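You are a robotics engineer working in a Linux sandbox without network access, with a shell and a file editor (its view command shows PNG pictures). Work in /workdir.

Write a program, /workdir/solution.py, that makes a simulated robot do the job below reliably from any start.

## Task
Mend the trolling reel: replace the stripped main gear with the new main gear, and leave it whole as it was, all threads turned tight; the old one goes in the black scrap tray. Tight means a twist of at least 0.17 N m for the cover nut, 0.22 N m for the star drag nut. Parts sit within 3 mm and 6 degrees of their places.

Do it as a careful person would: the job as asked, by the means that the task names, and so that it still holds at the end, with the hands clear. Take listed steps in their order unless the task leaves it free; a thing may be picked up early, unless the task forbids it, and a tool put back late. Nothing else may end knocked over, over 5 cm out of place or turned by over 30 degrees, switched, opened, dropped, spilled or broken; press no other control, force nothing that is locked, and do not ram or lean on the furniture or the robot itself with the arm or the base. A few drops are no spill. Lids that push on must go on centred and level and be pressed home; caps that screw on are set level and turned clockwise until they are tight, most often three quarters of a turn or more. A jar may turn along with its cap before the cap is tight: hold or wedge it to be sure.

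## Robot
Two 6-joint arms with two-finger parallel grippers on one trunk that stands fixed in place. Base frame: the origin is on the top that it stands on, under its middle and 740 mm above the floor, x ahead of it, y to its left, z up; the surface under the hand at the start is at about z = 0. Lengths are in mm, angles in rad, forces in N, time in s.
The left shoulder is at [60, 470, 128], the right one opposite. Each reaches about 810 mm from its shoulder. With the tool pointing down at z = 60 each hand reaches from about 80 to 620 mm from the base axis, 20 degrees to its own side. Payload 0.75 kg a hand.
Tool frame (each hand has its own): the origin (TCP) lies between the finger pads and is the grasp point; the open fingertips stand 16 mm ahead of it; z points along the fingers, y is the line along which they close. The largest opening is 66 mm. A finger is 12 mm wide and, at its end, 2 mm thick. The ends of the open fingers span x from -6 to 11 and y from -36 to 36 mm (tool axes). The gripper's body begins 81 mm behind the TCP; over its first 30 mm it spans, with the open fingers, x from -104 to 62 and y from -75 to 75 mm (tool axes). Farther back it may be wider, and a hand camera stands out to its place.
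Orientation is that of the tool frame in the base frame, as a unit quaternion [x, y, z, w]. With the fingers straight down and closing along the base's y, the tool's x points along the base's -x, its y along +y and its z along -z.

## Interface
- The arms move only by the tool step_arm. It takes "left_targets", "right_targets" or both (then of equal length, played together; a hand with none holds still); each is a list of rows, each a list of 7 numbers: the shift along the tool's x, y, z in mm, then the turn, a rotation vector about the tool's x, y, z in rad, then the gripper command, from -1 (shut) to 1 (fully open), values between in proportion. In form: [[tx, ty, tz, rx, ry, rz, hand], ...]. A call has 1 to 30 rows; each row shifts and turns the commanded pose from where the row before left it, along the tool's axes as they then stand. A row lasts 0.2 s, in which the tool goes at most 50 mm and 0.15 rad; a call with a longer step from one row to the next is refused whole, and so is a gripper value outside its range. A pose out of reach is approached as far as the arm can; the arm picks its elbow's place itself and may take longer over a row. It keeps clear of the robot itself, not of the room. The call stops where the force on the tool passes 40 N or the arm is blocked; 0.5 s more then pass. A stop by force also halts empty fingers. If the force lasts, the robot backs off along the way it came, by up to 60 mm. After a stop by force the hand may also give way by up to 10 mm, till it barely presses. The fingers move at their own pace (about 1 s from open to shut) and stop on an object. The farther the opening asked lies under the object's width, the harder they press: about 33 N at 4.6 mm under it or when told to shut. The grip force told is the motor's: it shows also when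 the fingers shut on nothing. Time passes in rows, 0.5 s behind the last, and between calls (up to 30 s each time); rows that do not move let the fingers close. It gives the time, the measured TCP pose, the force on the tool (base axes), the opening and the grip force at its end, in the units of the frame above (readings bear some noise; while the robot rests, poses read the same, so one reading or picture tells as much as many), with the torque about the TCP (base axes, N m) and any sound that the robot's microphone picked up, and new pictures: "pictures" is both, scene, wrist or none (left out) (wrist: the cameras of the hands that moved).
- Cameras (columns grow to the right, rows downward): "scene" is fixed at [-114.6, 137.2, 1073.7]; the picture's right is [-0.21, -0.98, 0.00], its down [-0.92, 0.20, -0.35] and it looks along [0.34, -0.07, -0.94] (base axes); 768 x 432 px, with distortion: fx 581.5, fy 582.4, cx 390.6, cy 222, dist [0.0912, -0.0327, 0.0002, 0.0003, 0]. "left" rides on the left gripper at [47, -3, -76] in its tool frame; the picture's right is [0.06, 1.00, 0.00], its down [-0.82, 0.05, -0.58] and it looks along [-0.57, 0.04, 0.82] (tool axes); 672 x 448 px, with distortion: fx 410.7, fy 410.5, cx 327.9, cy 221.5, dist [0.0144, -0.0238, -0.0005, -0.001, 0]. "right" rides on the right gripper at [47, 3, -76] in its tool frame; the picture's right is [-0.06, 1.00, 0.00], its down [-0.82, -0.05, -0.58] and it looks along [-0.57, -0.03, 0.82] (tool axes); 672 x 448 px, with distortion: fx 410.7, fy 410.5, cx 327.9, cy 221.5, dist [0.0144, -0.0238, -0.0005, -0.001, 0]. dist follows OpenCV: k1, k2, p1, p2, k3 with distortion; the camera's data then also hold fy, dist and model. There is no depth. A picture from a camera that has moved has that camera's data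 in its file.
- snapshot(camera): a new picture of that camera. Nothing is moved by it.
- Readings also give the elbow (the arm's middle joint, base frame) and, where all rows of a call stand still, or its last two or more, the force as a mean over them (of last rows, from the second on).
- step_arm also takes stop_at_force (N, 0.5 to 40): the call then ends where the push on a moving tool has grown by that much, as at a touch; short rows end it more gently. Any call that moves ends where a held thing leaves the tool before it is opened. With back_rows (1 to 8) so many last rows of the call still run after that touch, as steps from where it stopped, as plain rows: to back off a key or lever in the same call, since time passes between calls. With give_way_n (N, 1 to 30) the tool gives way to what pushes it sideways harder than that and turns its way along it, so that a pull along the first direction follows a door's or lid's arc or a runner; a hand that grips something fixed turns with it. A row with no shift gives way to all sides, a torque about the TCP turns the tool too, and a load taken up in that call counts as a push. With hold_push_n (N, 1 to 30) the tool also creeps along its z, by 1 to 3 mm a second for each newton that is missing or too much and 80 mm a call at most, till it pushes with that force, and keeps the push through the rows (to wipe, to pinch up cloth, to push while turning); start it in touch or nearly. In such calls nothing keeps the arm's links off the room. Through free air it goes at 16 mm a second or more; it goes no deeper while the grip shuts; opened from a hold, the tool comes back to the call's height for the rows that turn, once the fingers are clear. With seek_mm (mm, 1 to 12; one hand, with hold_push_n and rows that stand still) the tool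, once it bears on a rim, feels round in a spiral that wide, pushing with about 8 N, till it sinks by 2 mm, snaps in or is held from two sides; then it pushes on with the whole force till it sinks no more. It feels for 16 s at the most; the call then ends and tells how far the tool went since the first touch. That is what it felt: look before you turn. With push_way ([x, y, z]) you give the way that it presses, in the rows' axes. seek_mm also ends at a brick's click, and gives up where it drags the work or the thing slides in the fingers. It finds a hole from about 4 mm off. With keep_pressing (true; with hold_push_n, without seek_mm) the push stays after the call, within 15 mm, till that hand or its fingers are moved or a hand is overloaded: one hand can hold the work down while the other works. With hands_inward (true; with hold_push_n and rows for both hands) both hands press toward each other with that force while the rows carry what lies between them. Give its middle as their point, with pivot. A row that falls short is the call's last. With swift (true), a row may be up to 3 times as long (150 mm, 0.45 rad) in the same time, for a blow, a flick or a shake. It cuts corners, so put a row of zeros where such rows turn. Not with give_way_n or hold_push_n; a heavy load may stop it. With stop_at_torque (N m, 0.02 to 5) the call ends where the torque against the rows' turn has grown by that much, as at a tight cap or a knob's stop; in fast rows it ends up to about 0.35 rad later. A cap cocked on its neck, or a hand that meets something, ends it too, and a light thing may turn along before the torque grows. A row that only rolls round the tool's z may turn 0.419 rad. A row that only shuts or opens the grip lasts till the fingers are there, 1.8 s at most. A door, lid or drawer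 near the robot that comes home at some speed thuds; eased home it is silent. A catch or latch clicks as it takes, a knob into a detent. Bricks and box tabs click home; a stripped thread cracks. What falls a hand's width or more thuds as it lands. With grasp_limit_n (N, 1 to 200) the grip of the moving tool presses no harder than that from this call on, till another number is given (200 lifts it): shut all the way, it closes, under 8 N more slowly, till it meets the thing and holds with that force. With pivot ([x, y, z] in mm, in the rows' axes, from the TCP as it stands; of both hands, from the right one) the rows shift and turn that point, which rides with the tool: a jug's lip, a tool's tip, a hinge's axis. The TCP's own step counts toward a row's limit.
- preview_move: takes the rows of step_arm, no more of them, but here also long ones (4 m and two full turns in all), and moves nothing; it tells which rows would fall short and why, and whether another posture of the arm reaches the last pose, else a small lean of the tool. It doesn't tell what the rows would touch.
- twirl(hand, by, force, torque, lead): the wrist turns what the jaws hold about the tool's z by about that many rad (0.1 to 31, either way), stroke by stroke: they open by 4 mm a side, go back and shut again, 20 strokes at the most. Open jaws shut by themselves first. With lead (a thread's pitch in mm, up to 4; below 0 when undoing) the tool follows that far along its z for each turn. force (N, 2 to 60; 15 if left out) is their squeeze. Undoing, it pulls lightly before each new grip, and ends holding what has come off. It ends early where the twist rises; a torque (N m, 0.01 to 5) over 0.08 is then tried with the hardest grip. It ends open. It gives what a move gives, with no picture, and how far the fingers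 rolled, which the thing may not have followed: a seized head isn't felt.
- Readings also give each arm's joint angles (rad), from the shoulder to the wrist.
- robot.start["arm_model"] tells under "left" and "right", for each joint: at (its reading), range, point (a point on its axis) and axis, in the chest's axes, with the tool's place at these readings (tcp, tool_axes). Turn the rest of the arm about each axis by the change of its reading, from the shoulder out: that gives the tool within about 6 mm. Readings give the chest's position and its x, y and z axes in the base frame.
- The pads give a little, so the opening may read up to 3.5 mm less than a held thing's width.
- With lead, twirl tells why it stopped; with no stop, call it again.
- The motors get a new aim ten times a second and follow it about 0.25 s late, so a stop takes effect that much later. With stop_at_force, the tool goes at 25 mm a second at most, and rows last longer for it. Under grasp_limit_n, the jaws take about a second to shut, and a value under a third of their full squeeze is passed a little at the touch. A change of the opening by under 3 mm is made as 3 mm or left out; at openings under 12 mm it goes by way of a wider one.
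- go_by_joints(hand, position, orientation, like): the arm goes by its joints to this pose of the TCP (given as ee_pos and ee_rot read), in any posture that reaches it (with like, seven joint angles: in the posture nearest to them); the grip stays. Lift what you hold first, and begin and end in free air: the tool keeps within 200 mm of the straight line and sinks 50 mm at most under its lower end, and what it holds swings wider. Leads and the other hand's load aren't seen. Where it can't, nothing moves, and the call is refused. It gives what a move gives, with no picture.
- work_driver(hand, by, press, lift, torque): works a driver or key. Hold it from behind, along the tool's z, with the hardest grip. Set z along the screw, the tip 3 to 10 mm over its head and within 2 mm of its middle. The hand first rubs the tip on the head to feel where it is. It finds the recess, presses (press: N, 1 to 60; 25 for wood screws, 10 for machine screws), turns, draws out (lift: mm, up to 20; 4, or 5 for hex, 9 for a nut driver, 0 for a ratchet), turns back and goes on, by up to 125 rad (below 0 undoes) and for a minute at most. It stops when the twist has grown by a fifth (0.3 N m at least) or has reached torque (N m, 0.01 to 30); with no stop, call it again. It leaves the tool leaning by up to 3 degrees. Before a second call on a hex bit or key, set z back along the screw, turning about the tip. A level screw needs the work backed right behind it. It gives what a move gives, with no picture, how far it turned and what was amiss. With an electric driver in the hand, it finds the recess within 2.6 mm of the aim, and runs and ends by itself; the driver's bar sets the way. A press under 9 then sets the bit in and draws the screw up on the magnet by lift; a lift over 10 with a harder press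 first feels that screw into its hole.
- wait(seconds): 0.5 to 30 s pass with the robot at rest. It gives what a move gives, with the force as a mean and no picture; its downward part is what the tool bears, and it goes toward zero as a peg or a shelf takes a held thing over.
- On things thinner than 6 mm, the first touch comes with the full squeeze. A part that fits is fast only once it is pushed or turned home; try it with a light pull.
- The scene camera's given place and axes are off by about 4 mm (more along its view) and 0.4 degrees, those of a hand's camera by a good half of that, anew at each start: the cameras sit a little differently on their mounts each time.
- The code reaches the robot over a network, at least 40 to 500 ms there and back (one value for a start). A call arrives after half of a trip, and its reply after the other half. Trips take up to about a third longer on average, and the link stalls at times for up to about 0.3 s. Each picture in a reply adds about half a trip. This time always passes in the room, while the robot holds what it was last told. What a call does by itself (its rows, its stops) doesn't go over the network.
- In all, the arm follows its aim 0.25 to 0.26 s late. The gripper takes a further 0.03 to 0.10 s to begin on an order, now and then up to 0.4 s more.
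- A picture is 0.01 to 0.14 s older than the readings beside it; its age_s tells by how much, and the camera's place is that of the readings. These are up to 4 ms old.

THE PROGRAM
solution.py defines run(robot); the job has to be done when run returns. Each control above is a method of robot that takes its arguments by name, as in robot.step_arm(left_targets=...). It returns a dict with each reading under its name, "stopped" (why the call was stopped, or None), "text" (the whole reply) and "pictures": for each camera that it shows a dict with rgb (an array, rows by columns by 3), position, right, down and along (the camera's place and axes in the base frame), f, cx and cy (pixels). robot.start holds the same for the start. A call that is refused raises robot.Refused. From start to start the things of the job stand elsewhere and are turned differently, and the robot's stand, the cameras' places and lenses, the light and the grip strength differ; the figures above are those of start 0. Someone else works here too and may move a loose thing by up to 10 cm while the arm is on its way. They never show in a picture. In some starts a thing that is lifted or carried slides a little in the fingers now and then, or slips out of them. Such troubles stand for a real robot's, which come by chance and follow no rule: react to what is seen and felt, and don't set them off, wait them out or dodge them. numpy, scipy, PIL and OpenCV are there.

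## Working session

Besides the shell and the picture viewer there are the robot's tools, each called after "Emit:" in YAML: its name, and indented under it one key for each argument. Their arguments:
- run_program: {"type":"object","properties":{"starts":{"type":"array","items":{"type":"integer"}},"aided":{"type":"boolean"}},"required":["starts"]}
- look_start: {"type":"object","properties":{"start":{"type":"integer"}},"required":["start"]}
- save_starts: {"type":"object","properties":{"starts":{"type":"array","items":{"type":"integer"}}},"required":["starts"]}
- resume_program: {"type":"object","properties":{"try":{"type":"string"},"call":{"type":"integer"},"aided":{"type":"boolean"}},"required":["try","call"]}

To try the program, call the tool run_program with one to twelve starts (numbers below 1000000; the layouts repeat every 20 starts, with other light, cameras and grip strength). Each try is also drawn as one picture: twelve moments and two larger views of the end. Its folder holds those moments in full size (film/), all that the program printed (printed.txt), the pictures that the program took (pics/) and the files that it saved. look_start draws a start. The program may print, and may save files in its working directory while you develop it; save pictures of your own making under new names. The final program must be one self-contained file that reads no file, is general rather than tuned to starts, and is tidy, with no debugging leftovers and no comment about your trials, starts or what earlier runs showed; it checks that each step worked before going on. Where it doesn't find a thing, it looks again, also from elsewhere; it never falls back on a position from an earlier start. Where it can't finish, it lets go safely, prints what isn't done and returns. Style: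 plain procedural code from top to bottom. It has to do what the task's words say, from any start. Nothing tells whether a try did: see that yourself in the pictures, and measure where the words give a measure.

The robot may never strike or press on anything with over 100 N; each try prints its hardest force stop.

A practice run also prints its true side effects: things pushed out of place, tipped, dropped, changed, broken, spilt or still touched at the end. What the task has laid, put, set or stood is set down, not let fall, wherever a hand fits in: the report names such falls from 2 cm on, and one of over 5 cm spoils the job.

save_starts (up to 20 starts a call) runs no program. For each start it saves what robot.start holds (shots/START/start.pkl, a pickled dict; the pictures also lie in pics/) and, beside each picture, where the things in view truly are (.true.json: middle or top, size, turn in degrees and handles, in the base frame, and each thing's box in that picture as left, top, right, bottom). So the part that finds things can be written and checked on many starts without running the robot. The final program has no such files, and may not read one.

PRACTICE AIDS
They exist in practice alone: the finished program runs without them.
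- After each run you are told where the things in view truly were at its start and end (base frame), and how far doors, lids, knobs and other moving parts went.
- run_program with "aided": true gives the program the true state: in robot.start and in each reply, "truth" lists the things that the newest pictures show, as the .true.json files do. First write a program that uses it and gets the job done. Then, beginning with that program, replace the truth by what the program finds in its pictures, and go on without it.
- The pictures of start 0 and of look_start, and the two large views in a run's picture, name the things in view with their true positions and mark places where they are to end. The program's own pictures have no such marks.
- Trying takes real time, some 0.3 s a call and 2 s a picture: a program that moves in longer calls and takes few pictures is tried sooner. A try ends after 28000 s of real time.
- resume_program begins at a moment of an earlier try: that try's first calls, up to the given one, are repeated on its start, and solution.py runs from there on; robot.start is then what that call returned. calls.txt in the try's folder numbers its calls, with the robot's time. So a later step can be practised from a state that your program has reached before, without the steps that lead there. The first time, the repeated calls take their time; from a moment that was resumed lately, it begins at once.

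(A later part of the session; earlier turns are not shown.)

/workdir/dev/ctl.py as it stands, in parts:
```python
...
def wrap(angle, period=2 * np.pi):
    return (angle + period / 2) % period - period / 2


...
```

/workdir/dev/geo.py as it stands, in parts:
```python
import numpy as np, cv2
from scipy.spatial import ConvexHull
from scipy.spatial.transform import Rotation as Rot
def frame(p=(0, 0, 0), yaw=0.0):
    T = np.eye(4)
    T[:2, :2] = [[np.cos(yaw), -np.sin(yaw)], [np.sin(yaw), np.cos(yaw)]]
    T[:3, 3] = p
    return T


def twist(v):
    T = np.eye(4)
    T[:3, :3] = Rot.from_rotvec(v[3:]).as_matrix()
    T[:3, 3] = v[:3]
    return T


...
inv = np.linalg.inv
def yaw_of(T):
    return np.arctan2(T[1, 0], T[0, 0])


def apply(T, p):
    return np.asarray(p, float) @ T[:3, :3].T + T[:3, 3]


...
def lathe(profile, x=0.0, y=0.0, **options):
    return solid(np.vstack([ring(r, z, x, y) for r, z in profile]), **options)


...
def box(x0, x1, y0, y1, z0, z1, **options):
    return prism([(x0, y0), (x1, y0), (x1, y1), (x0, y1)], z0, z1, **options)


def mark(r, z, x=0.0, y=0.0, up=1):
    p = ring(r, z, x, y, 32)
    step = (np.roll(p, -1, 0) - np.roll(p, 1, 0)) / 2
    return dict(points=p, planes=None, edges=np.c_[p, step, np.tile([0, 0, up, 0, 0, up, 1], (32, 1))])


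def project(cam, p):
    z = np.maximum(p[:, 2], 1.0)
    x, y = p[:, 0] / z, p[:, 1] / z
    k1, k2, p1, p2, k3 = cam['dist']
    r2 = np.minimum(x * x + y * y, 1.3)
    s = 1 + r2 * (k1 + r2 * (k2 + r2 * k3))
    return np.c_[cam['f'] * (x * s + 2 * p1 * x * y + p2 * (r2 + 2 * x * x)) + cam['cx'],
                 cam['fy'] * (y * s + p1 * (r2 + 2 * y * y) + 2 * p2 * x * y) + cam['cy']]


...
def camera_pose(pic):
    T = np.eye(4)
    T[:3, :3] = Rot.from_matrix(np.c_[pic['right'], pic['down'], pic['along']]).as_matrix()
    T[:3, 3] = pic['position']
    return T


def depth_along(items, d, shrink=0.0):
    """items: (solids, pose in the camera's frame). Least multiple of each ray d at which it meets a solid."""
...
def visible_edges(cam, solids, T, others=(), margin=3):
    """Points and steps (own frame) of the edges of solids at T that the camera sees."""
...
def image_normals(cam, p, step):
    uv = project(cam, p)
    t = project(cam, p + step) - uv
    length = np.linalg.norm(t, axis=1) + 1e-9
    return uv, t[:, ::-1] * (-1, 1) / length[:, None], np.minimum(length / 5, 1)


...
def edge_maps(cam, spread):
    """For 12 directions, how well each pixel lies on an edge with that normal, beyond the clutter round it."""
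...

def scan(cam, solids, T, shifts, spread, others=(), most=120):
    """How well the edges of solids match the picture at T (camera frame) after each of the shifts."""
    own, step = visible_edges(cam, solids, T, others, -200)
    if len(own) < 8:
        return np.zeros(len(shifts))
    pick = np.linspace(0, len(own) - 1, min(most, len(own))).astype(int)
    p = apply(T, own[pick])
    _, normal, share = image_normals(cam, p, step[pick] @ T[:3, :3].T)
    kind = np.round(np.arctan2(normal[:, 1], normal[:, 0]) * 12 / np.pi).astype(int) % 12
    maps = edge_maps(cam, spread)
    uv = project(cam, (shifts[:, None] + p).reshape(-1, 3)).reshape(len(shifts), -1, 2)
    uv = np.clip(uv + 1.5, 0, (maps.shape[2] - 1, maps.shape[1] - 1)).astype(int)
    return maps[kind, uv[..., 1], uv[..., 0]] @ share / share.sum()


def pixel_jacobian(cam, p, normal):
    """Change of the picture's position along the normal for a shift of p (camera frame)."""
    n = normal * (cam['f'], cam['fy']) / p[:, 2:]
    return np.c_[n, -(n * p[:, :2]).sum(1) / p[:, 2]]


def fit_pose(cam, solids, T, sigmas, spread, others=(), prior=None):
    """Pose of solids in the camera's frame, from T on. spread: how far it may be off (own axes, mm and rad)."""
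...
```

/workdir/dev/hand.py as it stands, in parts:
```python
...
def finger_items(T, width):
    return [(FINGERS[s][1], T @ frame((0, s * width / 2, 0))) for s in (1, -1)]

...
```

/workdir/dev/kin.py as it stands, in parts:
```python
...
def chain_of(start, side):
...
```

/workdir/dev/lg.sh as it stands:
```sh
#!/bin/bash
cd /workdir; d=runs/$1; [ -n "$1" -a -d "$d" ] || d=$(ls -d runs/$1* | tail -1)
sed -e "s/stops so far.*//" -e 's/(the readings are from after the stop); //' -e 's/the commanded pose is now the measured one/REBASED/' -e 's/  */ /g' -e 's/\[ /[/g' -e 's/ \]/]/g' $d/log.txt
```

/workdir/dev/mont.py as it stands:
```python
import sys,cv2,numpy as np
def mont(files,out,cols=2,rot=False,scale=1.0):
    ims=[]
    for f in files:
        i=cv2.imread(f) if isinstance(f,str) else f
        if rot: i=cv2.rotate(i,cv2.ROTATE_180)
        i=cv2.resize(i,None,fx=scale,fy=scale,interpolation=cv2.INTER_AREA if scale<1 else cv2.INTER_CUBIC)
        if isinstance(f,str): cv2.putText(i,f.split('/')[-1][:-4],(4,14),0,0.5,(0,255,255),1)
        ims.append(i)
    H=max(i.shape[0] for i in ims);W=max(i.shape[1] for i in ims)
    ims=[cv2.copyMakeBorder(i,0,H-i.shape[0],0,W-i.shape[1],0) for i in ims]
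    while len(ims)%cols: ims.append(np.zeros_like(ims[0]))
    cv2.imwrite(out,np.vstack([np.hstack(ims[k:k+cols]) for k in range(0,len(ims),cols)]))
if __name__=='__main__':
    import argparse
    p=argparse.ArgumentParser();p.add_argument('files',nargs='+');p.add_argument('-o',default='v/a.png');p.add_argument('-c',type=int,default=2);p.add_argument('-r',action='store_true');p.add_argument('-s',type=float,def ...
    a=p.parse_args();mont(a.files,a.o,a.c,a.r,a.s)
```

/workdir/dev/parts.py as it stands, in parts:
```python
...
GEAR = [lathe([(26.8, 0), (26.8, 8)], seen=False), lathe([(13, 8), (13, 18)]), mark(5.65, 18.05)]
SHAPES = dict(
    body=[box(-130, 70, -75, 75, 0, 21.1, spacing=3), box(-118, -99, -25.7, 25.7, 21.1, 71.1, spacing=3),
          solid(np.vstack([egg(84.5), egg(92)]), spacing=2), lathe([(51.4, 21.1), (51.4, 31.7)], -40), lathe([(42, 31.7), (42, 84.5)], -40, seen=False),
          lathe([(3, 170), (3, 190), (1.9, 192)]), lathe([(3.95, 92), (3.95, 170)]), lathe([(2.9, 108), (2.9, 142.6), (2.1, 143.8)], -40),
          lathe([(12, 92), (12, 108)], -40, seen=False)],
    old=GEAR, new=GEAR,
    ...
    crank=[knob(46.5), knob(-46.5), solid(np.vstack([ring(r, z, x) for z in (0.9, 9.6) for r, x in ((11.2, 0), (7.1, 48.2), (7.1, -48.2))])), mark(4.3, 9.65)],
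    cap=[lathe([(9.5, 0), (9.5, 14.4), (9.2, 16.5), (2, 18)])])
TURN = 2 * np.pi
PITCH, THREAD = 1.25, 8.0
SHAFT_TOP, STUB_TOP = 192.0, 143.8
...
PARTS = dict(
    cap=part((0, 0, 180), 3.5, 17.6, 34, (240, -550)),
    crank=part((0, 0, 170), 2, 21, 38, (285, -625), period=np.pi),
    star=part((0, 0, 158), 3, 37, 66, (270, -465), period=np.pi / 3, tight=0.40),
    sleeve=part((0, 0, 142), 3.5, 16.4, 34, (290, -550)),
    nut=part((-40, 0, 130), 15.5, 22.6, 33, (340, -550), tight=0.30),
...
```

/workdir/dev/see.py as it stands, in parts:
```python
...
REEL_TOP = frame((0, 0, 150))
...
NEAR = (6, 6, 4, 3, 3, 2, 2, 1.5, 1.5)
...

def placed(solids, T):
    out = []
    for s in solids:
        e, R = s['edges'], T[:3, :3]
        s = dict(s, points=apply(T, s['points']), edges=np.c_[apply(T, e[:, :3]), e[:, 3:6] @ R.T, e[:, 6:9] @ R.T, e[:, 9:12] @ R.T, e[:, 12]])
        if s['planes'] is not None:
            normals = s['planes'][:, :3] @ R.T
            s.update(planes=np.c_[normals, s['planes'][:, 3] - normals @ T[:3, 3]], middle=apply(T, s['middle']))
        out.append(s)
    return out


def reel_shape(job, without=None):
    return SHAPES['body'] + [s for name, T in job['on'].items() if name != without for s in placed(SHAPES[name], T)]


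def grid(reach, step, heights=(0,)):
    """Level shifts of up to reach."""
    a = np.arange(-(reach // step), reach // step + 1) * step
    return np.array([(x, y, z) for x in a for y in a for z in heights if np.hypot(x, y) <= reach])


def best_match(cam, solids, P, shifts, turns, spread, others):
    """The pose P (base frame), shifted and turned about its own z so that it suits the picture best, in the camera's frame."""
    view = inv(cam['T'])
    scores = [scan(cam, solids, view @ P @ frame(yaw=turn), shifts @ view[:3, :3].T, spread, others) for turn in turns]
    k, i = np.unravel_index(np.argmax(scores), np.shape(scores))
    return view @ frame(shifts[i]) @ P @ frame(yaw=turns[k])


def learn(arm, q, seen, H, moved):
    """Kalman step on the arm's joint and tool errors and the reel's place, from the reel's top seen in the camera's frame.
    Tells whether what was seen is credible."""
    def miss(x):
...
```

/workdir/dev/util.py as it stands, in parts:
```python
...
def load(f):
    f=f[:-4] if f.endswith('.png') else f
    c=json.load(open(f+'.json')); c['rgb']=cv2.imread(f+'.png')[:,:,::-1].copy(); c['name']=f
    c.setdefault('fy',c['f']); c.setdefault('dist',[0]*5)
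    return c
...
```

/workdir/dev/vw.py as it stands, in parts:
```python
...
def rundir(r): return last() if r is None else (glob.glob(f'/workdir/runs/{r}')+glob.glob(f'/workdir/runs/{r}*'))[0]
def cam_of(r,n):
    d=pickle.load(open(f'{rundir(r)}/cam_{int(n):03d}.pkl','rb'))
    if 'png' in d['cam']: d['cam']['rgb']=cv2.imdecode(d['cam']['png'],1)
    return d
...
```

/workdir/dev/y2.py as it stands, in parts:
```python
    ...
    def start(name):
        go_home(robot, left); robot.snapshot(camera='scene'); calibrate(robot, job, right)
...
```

View /workdir/v/a.png

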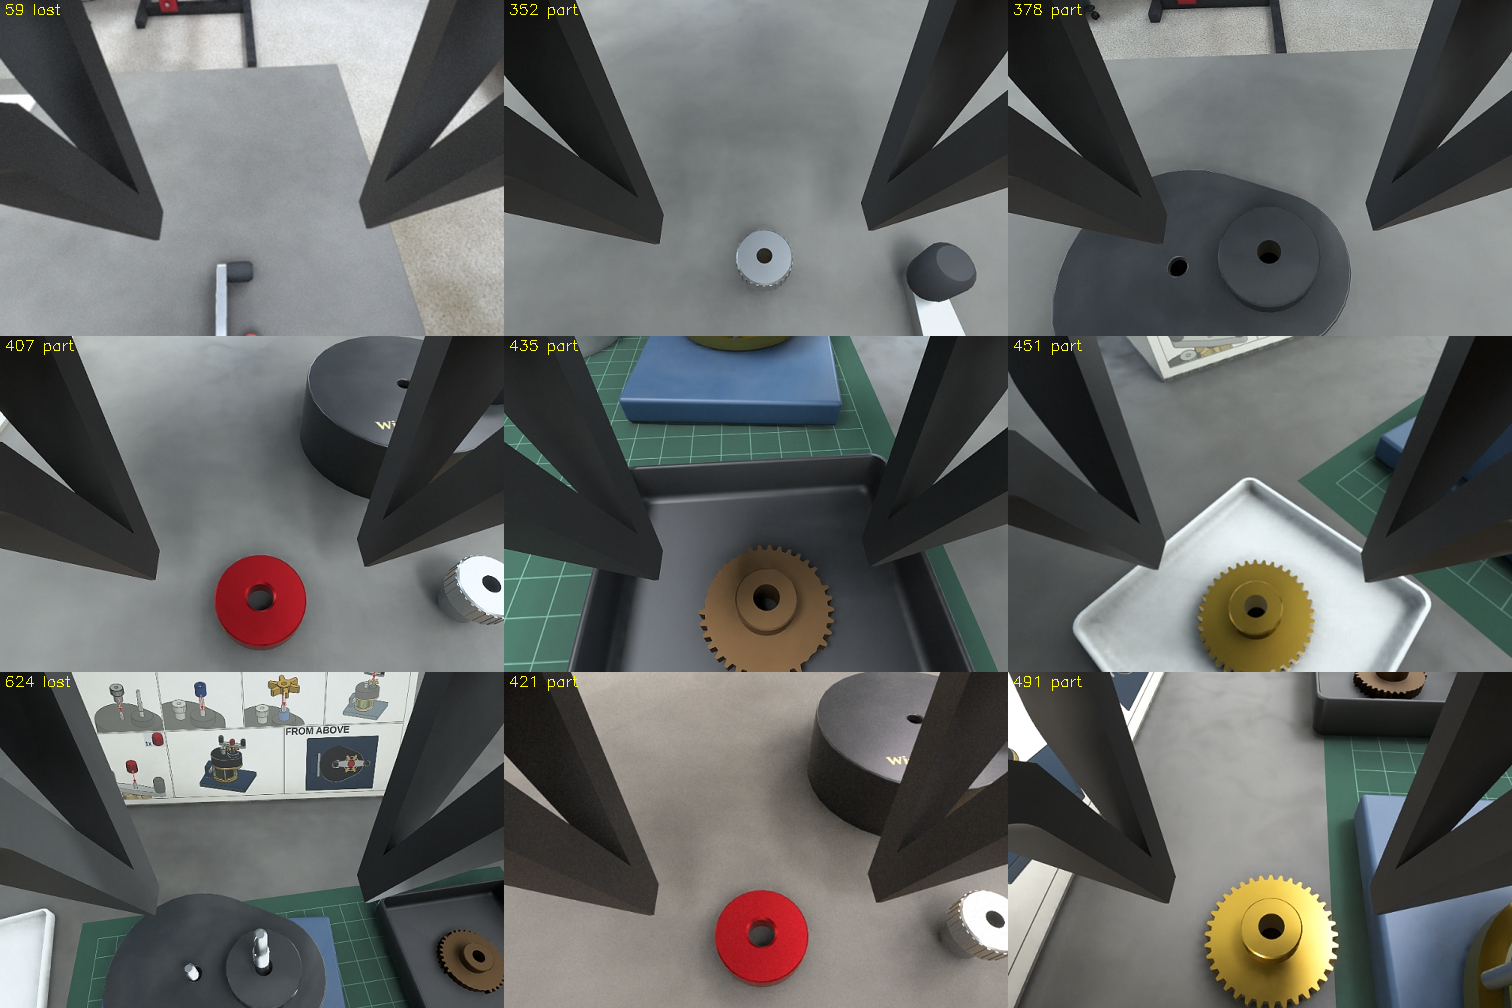

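```bash
cd /workdir/dev && cat > c1.py <<'E'
from vw import *
st=pickle.load(open('/workdir/shots/0/start.pkl','rb'))
ch=chain_of(st,'right'); print(ch['range'].T); print(ch['points']); print(ch['axes']); print(ch['at'], ch['tool'][:3,3])
res={}
for r in sorted(glob.glob('/workdir/runs/02[5-8]*')):
    seen={}
    for f in glob.glob(r+'/cam_*.pkl'):
        d=pickle.load(open(f,'rb'))
        if d['tag'] not in('part',) or not d['cam'].get('show'): continue
        c=d['cam']; c['rgb']=cv2.imdecode(c['png'],1); n,T=c['show'][0]
        own,_=visible_edges(c,SHAPES[n],T)
        if len(own)<10: continue
        p=apply(T,own); p=p.mean(0)+0.65*(p-p.mean(0)); uv=project(c,p).astype(int)
        hsv=cv2.cvtColor(cv2.GaussianBlur(c['rgb'],(0,0),1).astype(np.float32)/255,cv2.COLOR_RGB2HSV)
        v=hsv[uv[:,1],uv[:,0]]; h=(v[:,0]+60)%360-60
        res.setdefault(n,[]).append([np.median(h),np.median(v[:,1]),np.median(v[:,2]),np.median(hsv[...,2])])
for n,v in res.items(): v=np.array(v); print(n,len(v),np.percentile(v,[0,10,50,90,100],axis=0).T.round(2).tolist())
E
python3 c1.py
cd /workdir; python3 - <<'E'
import json,numpy as np
for n in range(20):
    d=json.load(open(f'shots/{n}/pics/000_scene.true.json')); d=[v for v in d.values() if isinstance(v,list)][0]
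    g={t['name']:t for t in d if 'centre' in t}
    print(n,*[(g[k]['centre'][:2],g[k]['yaw']) if k in g else None for k in('trolling reel','black scrap tray','new main gear','gear change leaflet')])
E
```

```text
[[-3.05 -1.82  0.03 -3.05 -1.83 -3.05]
 [ 3.05  1.22  3.11  3.05  2.2   3.05]]
[[  60.2 -469.9   80. ]
 [  60.2 -469.9  128. ]
 [ 121.3 -397.6  418.9]
 [ 242.2 -254.5  488.9]
 [ 302.6 -183.   523.9]
 [ 301.7 -184.1  419.2]]
[[ 0.    0.    1.  ]
 [-0.76  0.65  0.  ]
 [-0.76  0.65  0.  ]
 [ 0.6   0.72  0.35]
 [-0.76  0.65 -0.  ]
 [-0.01 -0.01 -1.  ]]
[ 0.87  0.12  1.09 -0.    1.94  0.86] [ 300.9 -185.2  324.2]
cap 18 [[-3.94, -3.58, -2.07, -1.19, 0.0], [0.6, 0.61, 0.68, 0.7, 0.72], [0.76, 0.81, 0.91, 0.95, 1.0], [0.45, 0.46, 0.54, 0.61, 0.62]]
sleeve 16 [[218.23, 218.25, 218.92, 219.09, 219.22], [0.76, 0.76, 0.77, 0.8, 0.81], [0.43, 0.44, 0.52, 0.57, 0.62], [0.47, 0.48, 0.51, 0.56, 0.59]]
drum 16 [[-4.09, -4.06, -2.83, -2.34, -2.26], [0.84, 0.84, 0.84, 0.86, 0.87], [0.45, 0.47, 0.6, 0.71, 0.73], [0.41, 0.42, 0.49, 0.55, 0.56]]
crank 16 [[90.0, 190.0, 208.64, 218.0, 220.0], [0.02, 0.02, 0.03, 0.12, 0.13], [0.37, 0.38, 0.5, 0.55, 0.65], [0.46, 0.48, 0.51, 0.56, 0.56]]
star 14 [[40.8, 40.86, 41.46, 45.75, 46.15], [0.61, 0.62, 0.66, 0.67, 0.68], [0.43, 0.55, 0.6, 0.64, 0.67], [0.43, 0.48, 0.51, 0.58, 0.64]]
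nut 16 [[90.0, 97.5, 208.04, 220.0, 220.0], [0.01, 0.01, 0.02, 0.12, 0.13], [0.5, 0.57, 0.64, 0.69, 0.76], [0.46, 0.48, 0.53, 0.57, 0.6]]
new 30 [[40.8, 40.95, 44.14, 46.54, 47.84], [0.66, 0.69, 0.71, 0.74, 0.76], [0.31, 0.33, 0.47, 0.64, 0.69], [0.31, 0.37, 0.43, 0.47, 0.53]]
old 6 [[28.42, 28.59, 29.4, 30.88, 31.76], [0.46, 0.48, 0.51, 0.53, 0.54], [0.38, 0.39, 0.44, 0.51, 0.52], [0.28, 0.3, 0.34, 0.39, 0.41]]
cover 16 [[0.0, 23.33, 60.0, 217.5, 220.0], [0.01, 0.01, 0.02, 0.13, 0.14], [0.22, 0.25, 0.3, 0.32, 0.34], [0.24, 0.29, 0.38, 0.49, 0.52]]
0 ([218.0, -14.0], -55.0) ([200.0, -279.0], -89.0) ([213.0, 205.0], -97.0) ([523.0, -143.0], -87.0)
1 ([209.0, -94.0], -120.0) ([221.0, -331.0], -94.0) ([248.0, 166.0], -109.0) ([556.0, -193.0], -90.0)
2 ([167.0, -43.0], -95.0) ([172.0, -273.0], -89.0) ([213.0, 195.0], -81.0) ([514.0, -99.0], -96.0)
3 ([166.0, 41.0], -98.0) ([172.0, -240.0], -96.0) ([143.0, 267.0], -99.0) ([462.0, -72.0], -95.0)
4 ([197.0, 25.0], -94.0) ([176.0, -176.0], -85.0) ([186.0, 311.0], -106.0) ([521.0, -45.0], -94.0)
5 ([161.0, -65.0], -100.0) ([189.0, -280.0], -86.0) ([217.0, 237.0], -110.0) None
6 ([171.0, 22.0], -102.0) ([167.0, -231.0], -93.0) ([145.0, 278.0], -69.0) ([447.0, -93.0], -95.0)
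7 ([174.0, 7.0], -75.0) ([143.0, -233.0], -89.0) ([141.0, 279.0], -59.0) ([468.0, -102.0], -93.0)
8 ([191.0, -63.0], -98.0) ([185.0, -270.0], -90.0) ([195.0, 238.0], -94.0) ([504.0, -87.0], -92.0)
9 ([153.0, 36.0], -91.0) ([146.0, -231.0], -92.0) ([168.0, 270.0], -103.0) ([471.0, -102.0], -88.0)
10 ([192.0, -54.0], -66.0) ([191.0, -275.0], -89.0) ([181.0, 231.0], -119.0) ([503.0, -148.0], -94.0)
11 ([194.0, 29.0], -99.0) ([191.0, -177.0], -95.0) ([206.0, 263.0], -106.0) ([502.0, -42.0], -91.0)
12 ([187.0, -61.0], -78.0) ([177.0, -283.0], -92.0) ([208.0, 190.0], -56.0) ([511.0, -102.0], -95.0)
13 ([157.0, 6.0], -91.0) ([150.0, -231.0], -88.0) ([172.0, 286.0], -85.0) ([464.0, -34.0], -85.0)
14 ([227.0, -53.0], -83.0) ([223.0, -284.0], -88.0) ([255.0, 216.0], -105.0) ([565.0, -97.0], -91.0)
15 ([217.0, 12.0], -113.0) ([213.0, -221.0], -89.0) ([249.0, 229.0], -83.0) ([570.0, -55.0], -92.0)
16 ([203.0, -9.0], -79.0) ([168.0, -281.0], -88.0) ([218.0, 235.0], -78.0) ([525.0, -120.0], -90.0)
17 ([233.0, 27.0], -91.0) ([260.0, -224.0], -89.0) ([257.0, 236.0], -74.0) ([550.0, -71.0], -88.0)
18 ([173.0, -68.0], -78.0) ([191.0, -276.0], -86.0) ([193.0, 199.0], -113.0) ([502.0, -84.0], -91.0)
19 ([143.0, -13.0], -86.0) ([170.0, -226.0], -90.0) ([150.0, 275.0], -111.0) ([485.0, -31.0], -90.0)
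```

```bash
cd /workdir/dev && mkdir -p old/v2 && cp geo.py kin.py hand.py parts.py ctl.py see.py work.py harness.py y2.py old/v2/ && python3 - <<'E'
import re
s=open('geo.py').read()
a=s.index('def scan('); b=s.index('def pixel_jacobian')
s=s[:a]+'''def tint_map(cam, tint):
    """Where the picture lies between the two (hue, saturation, value) triples of tint."""
    if tint not in cam:
        hsv = cv2.cvtColor(cv2.GaussianBlur(cam['rgb'].astype(np.float32) / 255, (0, 0), 0.8), cv2.COLOR_RGB2HSV)
        hsv[..., 0] = (hsv[..., 0] + 60) % 360 - 60
        cam[tint] = np.pad(cv2.inRange(hsv, *tint) > 0, 1)
    return cam[tint]


def scan(cam, solids, T, shifts, spread, others=(), tint=None):
    """How well the edges and the colour of solids match the picture at T (camera frame) after each of the shifts."""
    def pixels(p):
        uv = project(cam, (shifts[:, None] + p).reshape(-1, 3)).reshape(len(shifts), -1, 2)
        uv = np.clip(uv + 1.5, 0, np.add(cam['rgb'].shape[1::-1], 1)).astype(int)
        return uv[..., 1], uv[..., 0]

    own, step = visible_edges(cam, solids, T, others, -200)
    if len(own) < 8:
        return np.zeros(len(shifts))
    pick = np.linspace(0, len(own) - 1, min(120, len(own))).astype(int)
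    p = apply(T, own[pick])
    _, normal, share = image_normals(cam, p, step[pick] @ T[:3, :3].T)
    kind = np.round(np.arctan2(normal[:, 1], normal[:, 0]) * 12 / np.pi).astype(int) % 12
    score = edge_maps(cam, spread)[(kind, *pixels(p))] @ share / share.sum()
    return score * tint_map(cam, tint)[pixels(0.65 * p[::5] + 0.35 * p.mean(0))].mean(1) if tint else score


'''+s[b:]
a=s.index('def project(')
s=s[:a]+'''def placed(solids, T):
    out = []
    for s in solids:
        e, R = s['edges'], T[:3, :3]
        s = dict(s, points=apply(T, s['points']), edges=np.c_[apply(T, e[:, :3]), e[:, 3:6] @ R.T, e[:, 6:9] @ R.T, e[:, 9:12] @ R.T, e[:, 12]])
        if s['planes'] is not None:
            normals = s['planes'][:, :3] @ R.T
            s.update(planes=np.c_[normals, s['planes'][:, 3] - normals @ T[:3, 3]], middle=apply(T, s['middle']))
        out.append(s)
    return out


def bounds(solids, T):
    p = apply(T, np.vstack([s['points'] for s in solids]))
    return p.min(0), p.max(0)


def collide(these, those, margin):
    """Whether any solids of two lists of (solids, pose) come closer than margin."""
    def apart(a, b, T):
        return (apply(T, a['points']) @ b['planes'][:, :3].T + b['planes'][:, 3]).min(0).max() > margin

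    for (A, P), (B, Q) in product(these, those):
        T = inv(Q) @ P
        for a, b in product(A, B):
            if a['planes'] is not None and b['planes'] is not None:
                near = np.linalg.norm(apply(T, a['middle']) - b['middle']) < a['radius'] + b['radius'] + margin
                if near and not apart(a, b, T) and not apart(b, a, inv(T)):
                    return True
    return False


'''+s[a:]
s=s.replace('import numpy as np, cv2\n','from itertools import product\n\nimport cv2\nimport numpy as np\n')
open('geo.py','w').write(s)
s=open('see.py').read()
a=s.index('def placed('); b=s.index('def reel_shape')
open('see.py','w').write(s[:a]+s[b:])
E
cat > /tmp/t.py <<'E'
import sys; sys.path.insert(0,'/workdir/dev')
from vw import *
d=cam_of('028_start2',435); c=d['cam']
print([ (t['name'],t.get('centre'),t.get('yaw')) for t in d['truth'] if 'tray' in t['name']])
for r in ('028_start2','028_start17','028_start1'):
  print(r,[int(f.split('_')[-1][:-4]) for f in sorted(glob.glob(rundir(r)+'/cam_*.pkl')) for d in [pickle.load(open(f,'rb'))] if d['truth'] and any(t['name']=='black scrap tray' and 'box' in t and t['box'][0]>0 and t['box'][2]<672 and t['box'][1]>0 and t['box'][3]<448 for t in d['truth'])][:30])
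E
python3 /tmp/t.py; python3 - <<'E'
import cv2,numpy as np
ims=[]
import json
for n in (0,3,7,11,5,17):
    d=json.load(open(f'/workdir/shots/{n}/pics/000_scene.true.json')); d=[v for v in d.values() if isinstance(v,list)][0]
    b=[t['box'] for t in d if t['name']=='black scrap tray' and 'box' in t][0]; x,y=(b[0]+b[2])//2,(b[1]+b[3])//2
    im=cv2.imread(f'/workdir/shots/{n}/pics/000_scene.png'); im=np.pad(im,((70,70),(70,70),(0,0)))[y+10:y+130,x:x+140]
    ims.append(cv2.resize((255*(im/255)**.7).astype(np.uint8),None,fx=3,fy=3,interpolation=cv2.INTER_CUBIC))
cv2.imwrite('/workdir/v/a.png',np.vstack([np.hstack(ims[:3]),np.hstack(ims[3:])]))
E
```

```text
[('black scrap tray', None, -89.0), ('black scrap tray', [172.0, -273.0, 15.0], -89.0), ('white spares tray', [213.0, 195.0, 8.0], -81.0)]
028_start2 []
028_start17 []
028_start1 []
```

View /workdir/v/a.png

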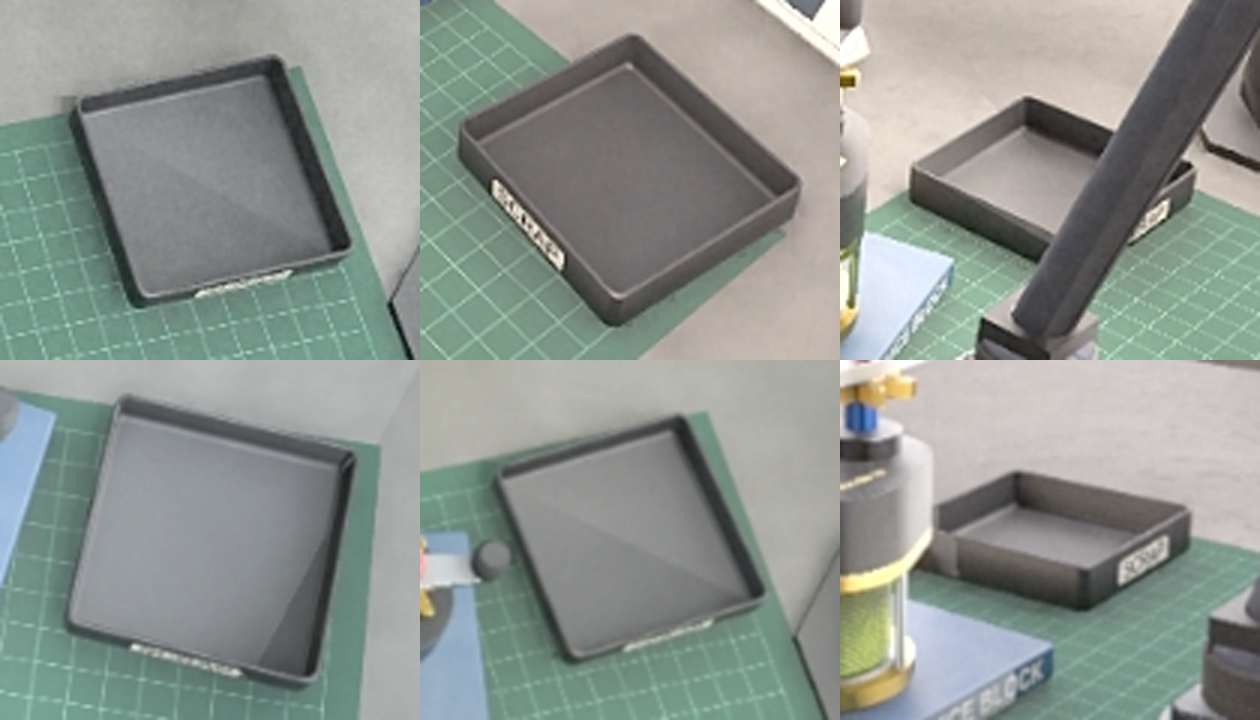

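```bash
cd /workdir/dev && python3 - <<'E'
s=open('parts.py').read()
s=s.replace("""    cap=[lathe([(9.5, 0), (9.5, 14.4), (9.2, 16.5), (2, 18)])])
""","""    cap=[lathe([(9.5, 0), (9.5, 14.4), (9.2, 16.5), (2, 18)])],
    tray=[box(-66, 66, -66, 66, 0, 4, spacing=3)] + [s for k in range(4) for s in placed([box(66, 70, -67, 67, 0, 30, spacing=3)], frame(yaw=k * np.pi / 2))])
""")
s+='''SHAPES['reel'] = SHAPES['body'] + [s for name in PARTS if name != 'new' for s in placed(SHAPES[name], PARTS[name]['seat'])]
FAR_GEAR = [lathe([(27, 0), (27, 8)]), *GEAR[1:], mark(5.65, -0.05, up=-1)]
FAR_SHAPES = dict(SHAPES, old=FAR_GEAR, new=FAR_GEAR)

RED, BLUE = ((-20, .42, .15), (12, 1, 1)), ((205, .6, .15), (235, 1, 1))
GOLD, BROWN = ((36, .45, .15), (58, 1, 1)), ((16, .33, .15), (36, .7, 1))
GREY, SILVER, DARK = ((-60, 0, 0), (300, .3, 1)), ((-60, 0, .35), (300, .25, 1)), ((-60, 0, 0), (300, .3, .6))
# For each thing: its colour, and the ways it can lie, as its tilt in degrees and the turn after which it then looks the same.
LOOKS = dict(
    reel=(None, {0: 360}), tray=(DARK, {0: 90}), cap=(RED, {0: 0, 90: 360, 180: 0}), crank=(GREY, {0: 180, 93: 360, 180: 180}),
    star=(GOLD, {0: 60}), sleeve=(BLUE, {0: 0, 90: 180}), nut=(SILVER, {0: 0, 82: 360, 180: 0}), cover=(DARK, {0: 360}),
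    drum=(RED, {0: 0, 90: 180}), old=(BROWN, {0: 0, 90: 360, 180: 0}), new=(GOLD, {0: 0, 90: 360, 180: 0}))
'''
open('parts.py','w').write(s)
E
cat > find.py <<'E'
from see import *


def resting(solids, tilt, yaw):
    """The pose in which a thing rests on z = 0 with its middle over the origin."""
    T = frame(yaw=yaw) @ twist([0, 0, 0, tilt, 0, 0])
    low, high = bounds(solids, T)
    return frame((-(low[0] + high[0]) / 2, -(low[1] + high[1]) / 2, -low[2])) @ T


def places(job, reel, name, near, reach, step):
    """Points round near on which a thing may rest: on the table, and for a part also on the reel and along its shaft."""
    p = grid(reach, step) + (*near[:2], 0)
    p = p[(p[:, 0] > -120) & (p[:, 0] < 620) & (np.abs(p[:, 1]) < 720)]
    if name not in PARTS:
        return p
    sky = reel[:3, 3] + (0, 0, 1e5)
    p[:, 2] = sky[2] * (1 - np.minimum(depth_along([(reel_shape(job, name), frame(-sky) @ reel)], p - sky), 1))
    seat = PARTS[name]['seat']
    middle = apply(seat, np.mean(bounds(SHAPES[name], frame()), 0))
    top = STUB_TOP if name == 'nut' else SHAFT_TOP
    shaft = apply(reel, [(*middle[:2], z) for z in np.arange(seat[2, 3], top, step)])
    return np.vstack([p, shaft[np.linalg.norm(shaft[:, :2] - near[:2], axis=1) < reach]])


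def fit_lying(cam, solids, P, others, sigmas, tilt):
    """Fits a thing that lies at about P. Gives its pose in the base frame and how well it fits."""
    M = frame(np.mean(bounds(solids, P), 0))
    seen, score, _ = fit_pose(cam, placed(solids, inv(M) @ P), inv(cam['T']) @ M, sigmas, [8, 8, 1 + 10 * tilt, tilt, tilt, 0.1], others)
    return cam['T'] @ seen @ inv(M) @ P, score


def search(cam, job, reel, name, near, reach):
    """Looks all over a picture for a thing within reach of near. Gives (score, pose) of what may be it, the best first."""
    solids, (tint, rests), view = FAR_SHAPES[name] if name != 'reel' else reel_shape(job), LOOKS[name], inv(cam['T'])
    others = cam['hand'] + ([(reel_shape(job, name), view @ reel)] if name != 'reel' else [])
    step = 3.0 * np.linalg.norm(cam['T'][:3, 3] - (*near[:2], 0)) / cam['f']
    size = np.ptp(bounds(solids, frame()), axis=0)
    spots = places(job, reel, name, near, reach, step)
    p = apply(view, spots + (0, 0, size.min() / 2))
    uv = project(cam, p)
    shown = (p[:, 2] > 50) & (uv > 0).all(1) & (uv < cam['rgb'].shape[1::-1]).all(1) & (depth_along(others, p) > 1 - size.max() / np.abs(p[:, 2]))
    spots, found = spots[shown], []
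    cells = np.unique((spots // (24 * step)), axis=0, return_inverse=True)[1].ravel()
    for tilt, period in rests.items():
        for yaw in np.arange(0, np.radians(period) + 1e-3, min(4 * step / size.max(), 0.4)):
            R = resting(solids, np.radians(tilt), yaw)
            for cell in set(cells):
                at = spots[cells == cell]
                scores = scan(cam, solids, view @ frame(at.mean(0)) @ R, (at - at.mean(0)) @ view[:3, :3].T, 3, tint=tint)
                found.append((scores.max(), frame(at[scores.argmax()]) @ R))
    fits = []
    for score, P in sorted(found, key=lambda f: -f[0])[:8]:
        P, match = fit_lying(cam, solids, P, others, NEAR, 0.08 if name in PARTS else 0.005)
        fits.append((scan(cam, solids, view @ P, np.zeros((1, 3)), 2, others, tint)[0], P, score, match))
    return sorted(fits, key=lambda f: -f[0])
E
cat > c2.py <<'E'
from vw import *
from find import *
import time
job=dict(on={n:p['seat'] for n,p in PARTS.items() if n!='new'},lying={})
for n in map(int,sys.argv[1:]):
    st=pickle.load(open(f'/workdir/shots/{n}/start.pkl','rb'))
    d=json.load(open(f'/workdir/shots/{n}/pics/000_scene.true.json')); d=[v for v in d.values() if isinstance(v,list)][0]
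    g={t['name']:t for t in d if 'centre' in t}
    cam=dict(st['pictures']['scene']); cam['T']=camera_pose(cam); cam['hand']=[]
    t=g['trolling reel']; reel=frame((*t['centre'][:2],0),np.radians(t['yaw']))@frame((30,0,0))
    out=[]
    for name,tn,off in (('reel','trolling reel',-30),('tray','black scrap tray',0),('new','new main gear',0)):
        t0=time.time(); f=search(cam,job,reel,name,np.array([250,0,0.]),450); t=g.get(tn)
        err=lambda P:np.linalg.norm(apply(P,(off,0,0))[:2]-t['centre'][:2]) if t else -1
        wrong=[x for x in f if err(x[1])>25]
        out.append('%s %.2f/%.2f/%.2f e%3.0f y%4.0f w%.2f %2.0fs'%(name,f[0][0],f[0][2],f[0][3],err(f[0][1]),np.degrees(wrap(yaw_of(f[0][1])-np.radians(t['yaw']),np.radians(LOOKS[name][1][0] or .01))) if t else 0,wrong[0][0] if wrong else 0,time.time()-t0))
    print(n,*out,sep=' | ',flush=True)
E
export OMP_NUM_THREADS=1 OPENBLAS_NUM_THREADS=1; (timeout 550 python3 c2.py 0 3 4 & timeout 550 python3 c2.py 13 17 7; wait)
```

```text
13 | reel 0.54/0.41/0.73 e  1 y   1 w0.00 27s | tray 0.57/0.40/0.78 e  3 y   1 w0.00  1s | new 0.19/0.21/0.52 e 16 y  -0 w0.12  2s
0 | reel 0.58/0.41/0.78 e  5 y  -0 w0.00 32s | tray 0.59/0.45/0.80 e  4 y   0 w0.00  2s | new 0.76/0.73/0.82 e  4 y  -0 w0.00  2s
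3 | reel 0.55/0.51/0.75 e 11 y  -0 w0.00 18s | tray 0.57/0.48/0.80 e  6 y   0 w0.35  1s | new 0.38/0.42/0.77 e  3 y   0 w0.12  2s
17 | reel 0.53/0.39/0.71 e  3 y   0 w0.00 38s | tray 0.56/0.49/0.79 e  7 y   2 w0.31  2s | new 0.57/0.57/0.75 e 18 y  -0 w0.23  3s
4 | reel 0.53/0.47/0.74 e  3 y   0 w0.00 23s | tray 0.60/0.54/0.80 e  7 y   3 w0.44  1s | new 0.58/0.55/0.77 e 25 y   0 w0.58  2s
7 | reel 0.54/0.44/0.73 e  1 y   1 w0.00 27s | tray 0.37/0.37/0.65 e  7 y   1 w0.32  1s | new 0.62/0.58/0.79 e 25 y   0 w0.62  2s
```

```bash
cd /workdir/dev && for s in 1 2 17; do ./lg.sh 028_start$s | awk '/\] roll /{r=$3} /\] tight/{if(r!="")printf "turns %s; ", r; r=""} /\] drawn/{if(r!="")printf "off %s; ", r; r=""}'; echo; done; for s in 0 1 2 5 17; do ./lg.sh 028_start$s | grep -E "\] see " | awk '{k=$3" "$4; n[k]++; if($5<0.68) f[k]++; if(!(k in m)||$5<m[k]) m[k]=$5} END{for(k in n) printf "%s:%d/%d(%.2f) ",k,f[k],n[k],m[k]; print ""}'; done; for s in 1 2 17; do ./lg.sh 028_start$s | grep -E "fitted crank|HEARD" | tail -4 | cut -c1-110; done
```

```text
off pad; off pad; off pad; off pad; off pad; off pad; off pad; off pad; turns pad; turns pad; turns pad; turns pad; turns pad; turns pad; turns pad; turns pad; turns pad; off pad; turns pad; turns pad; turns pad; 
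off pad; off pad; off pad; off pad; off pad; off pad; off pad; off pad; off pad; turns pad; turns pad; turns pad; turns pad; turns pad; 
off pad; off pad; off pad; off pad; off pad; off pad; off pad; off pad; turns pad; turns pad; turns pad; turns pad; turns pad; turns pad; turns pad; turns pad; turns pad; turns pad; off pad; turns pad; turns pad; turns pad; turns pad; turns pad; turns pad; turns pad; turns pad; turns pad; 
cover 0:0/2(0.71) cap 0:0/2(0.80) None 0:0/8(0.76) old 0:0/2(0.75) star 0:0/9(0.75) new 0:0/10(0.76) crank 0:0/2(0.81) drum 0:0/2(0.78) nut 0:0/9(0.77) sleeve 0:0/2(0.79) 
cover 0:0/3(0.76) cap 0:0/3(0.78) None 0:0/15(0.70) old 0:0/2(0.74) star 0:10/39(0.65) star 24:0/13(0.70) new 0:0/1(0.79) crank 0:0/3(0.77) drum 0:0/3(0.75) nut 24:0/4(0.72) nut 0:4/17(0.67) sleeve 0:0/3(0.75) 
cover 24:0/2(0.78) cover 0:0/6(0.69) cap 0:0/3(0.81) None 0:0/14(0.71) old 0:0/2(0.76) star 0:0/20(0.75) new 0:0/1(0.81) crank 0:0/3(0.80) drum 0:0/3(0.76) nut 0:0/17(0.69) sleeve 0:0/3(0.78) 
cover 0:0/3(0.71) cap 0:0/2(0.80) None 0:0/14(0.74) old 0:0/4(0.76) star 0:0/11(0.75) new 0:0/7(0.76) crank 0:0/2(0.81) drum 0:0/3(0.78) nut 24:0/1(0.73) nut 0:0/17(0.68) sleeve 0:0/12(0.78) 
cover 24:0/1(0.72) cover 0:0/3(0.68) cap 0:0/3(0.79) None 0:0/15(0.75) old 0:0/2(0.76) star 0:0/19(0.69) new 0:0/1(0.82) crank 0:0/3(0.80) drum 0:0/3(0.78) nut 24:0/7(0.70) nut 0:5/34(0.34) sleeve 0:0/3(0.76) 
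[44] fitted crank 0.8 [-0.19 0.07 0.29 -0.08 -0.45 0.09]
[46] fitted crank 0.8 [-0.28 0.11 0.43 -0.01 -0.46 0.07]
[1170] fitted crank 0.8 [-0.1 0.25 -1.86 0.15 -0.49 -0.27]
[1201] HEARD heard: snap
[42] fitted crank 0.81 [-0.13 -0.03 0.26 0.08 -0.46 -0.13]
[45] fitted crank 0.82 [-0.19 -0.11 0.45 -0.09 -0.56 -0.07]
[1039] fitted crank 0.79 [-0.4 -0.18 -0.99 -0.07 -0.35 -0.16]
[1071] HEARD heard: snap
[43] fitted crank 0.78 [-0.22 -0.09 0.39 0.04 -0.55 -0.24]
[46] fitted crank 0.81 [-0.24 -0.04 0.49 0.07 -0.72 -0.18]
[1411] fitted crank 0.79 [-0.35 0.16 -0.02 -0.02 -0.67 0.1]
[1439] HEARD heard: snap
```

```bash
cd /workdir/dev && cat > c3.py <<'E'
from vw import *
rng=np.random.default_rng(0); good=[];bad=[]
fs=[f for r in ('028_start2','028_start5','028_start17') for f in glob.glob(rundir(r)+'/cam_*.pkl')]
rng.shuffle(fs)
for f in fs[:150]:
    d=pickle.load(open(f,'rb'))
    if d['tag'] or d['held']: continue
    c=d['cam']; c['rgb']=cv2.imdecode(c['png'],1); hand=finger_items(inv(d['mount']),d['width'])
    on={k:(frame(PARTS[k]['seat'][:3,3],yaw_of(T)) if k not in('nut','star') else T) for k,T in d['on'].items() if k!='body'}
    solids=placed(reel_shape(dict(on=on)),inv(REEL_TOP)); g=inv(c['T'])@d['reel']@REEL_TOP
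    T0,s0,_=fit_pose(c,solids,g,NEAR,[8,8,8,.05,.05,.05],hand); good.append(s0)
    for k in range(4):
        a=rng.uniform(0,6.3); r=rng.choice([5,8,15,30,60])
        T,s,_=fit_pose(c,solids,g@frame((r*np.cos(a),r*np.sin(a),0),rng.normal()*.03),NEAR,[8,8,8,.05,.05,.05],hand)
        e=np.linalg.norm((T-T0)[:3,3])
        if e>1.5: bad.append((s,e,s0))
print(len(good),np.percentile(good,[0,2,10,50,90])); bad=np.array(bad); print(len(bad),np.percentile(bad[:,0],[50,90,97,100])); print(bad[np.argsort(-bad[:,0])[:8]])
E
export OMP_NUM_THREADS=1 OPENBLAS_NUM_THREADS=1; time python3 c3.py; ./lg.sh 028_start2 | grep -E "^\[[0-9]+\] roll" | awk '{printf "%s ",$3}'
```

```text
82 [0.69 0.7  0.71 0.78 0.82]
280 [0.22 0.39 0.49 0.71]
[[0.71 3.14 0.83]
 [0.65 1.75 0.74]
 [0.64 1.64 0.8 ]
 [0.59 2.22 0.81]
 [0.59 4.32 0.79]
 [0.57 2.57 0.79]
 [0.53 3.28 0.79]
 [0.52 6.05 0.8 ]]
0.74 1.57 2.40 3.24 4.08 4.91 5.74 6.57 6.83 0.28 0.57 0.85 1.13 1.41 1.70 1.98 2.26 2.55 2.83 3.11 3.39 3.68 3.96 4.24 4.53 4.81 5.10 5.38 5.63 5.88 6.14 0.28 0.57 0.85 1.13 1.42 1.70 1.99 2.27 2.56 2.84 3.12 3.40 3.69 3.97 4.25 4.53 4.81 5.10 5.38 5.66 5.93 0.79 1.62 2.45 3.29 4.13 4.96 5.81 6.65 6.86 
real	0m15.341s
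user	0m15.037s
sys	0m0.284s
```

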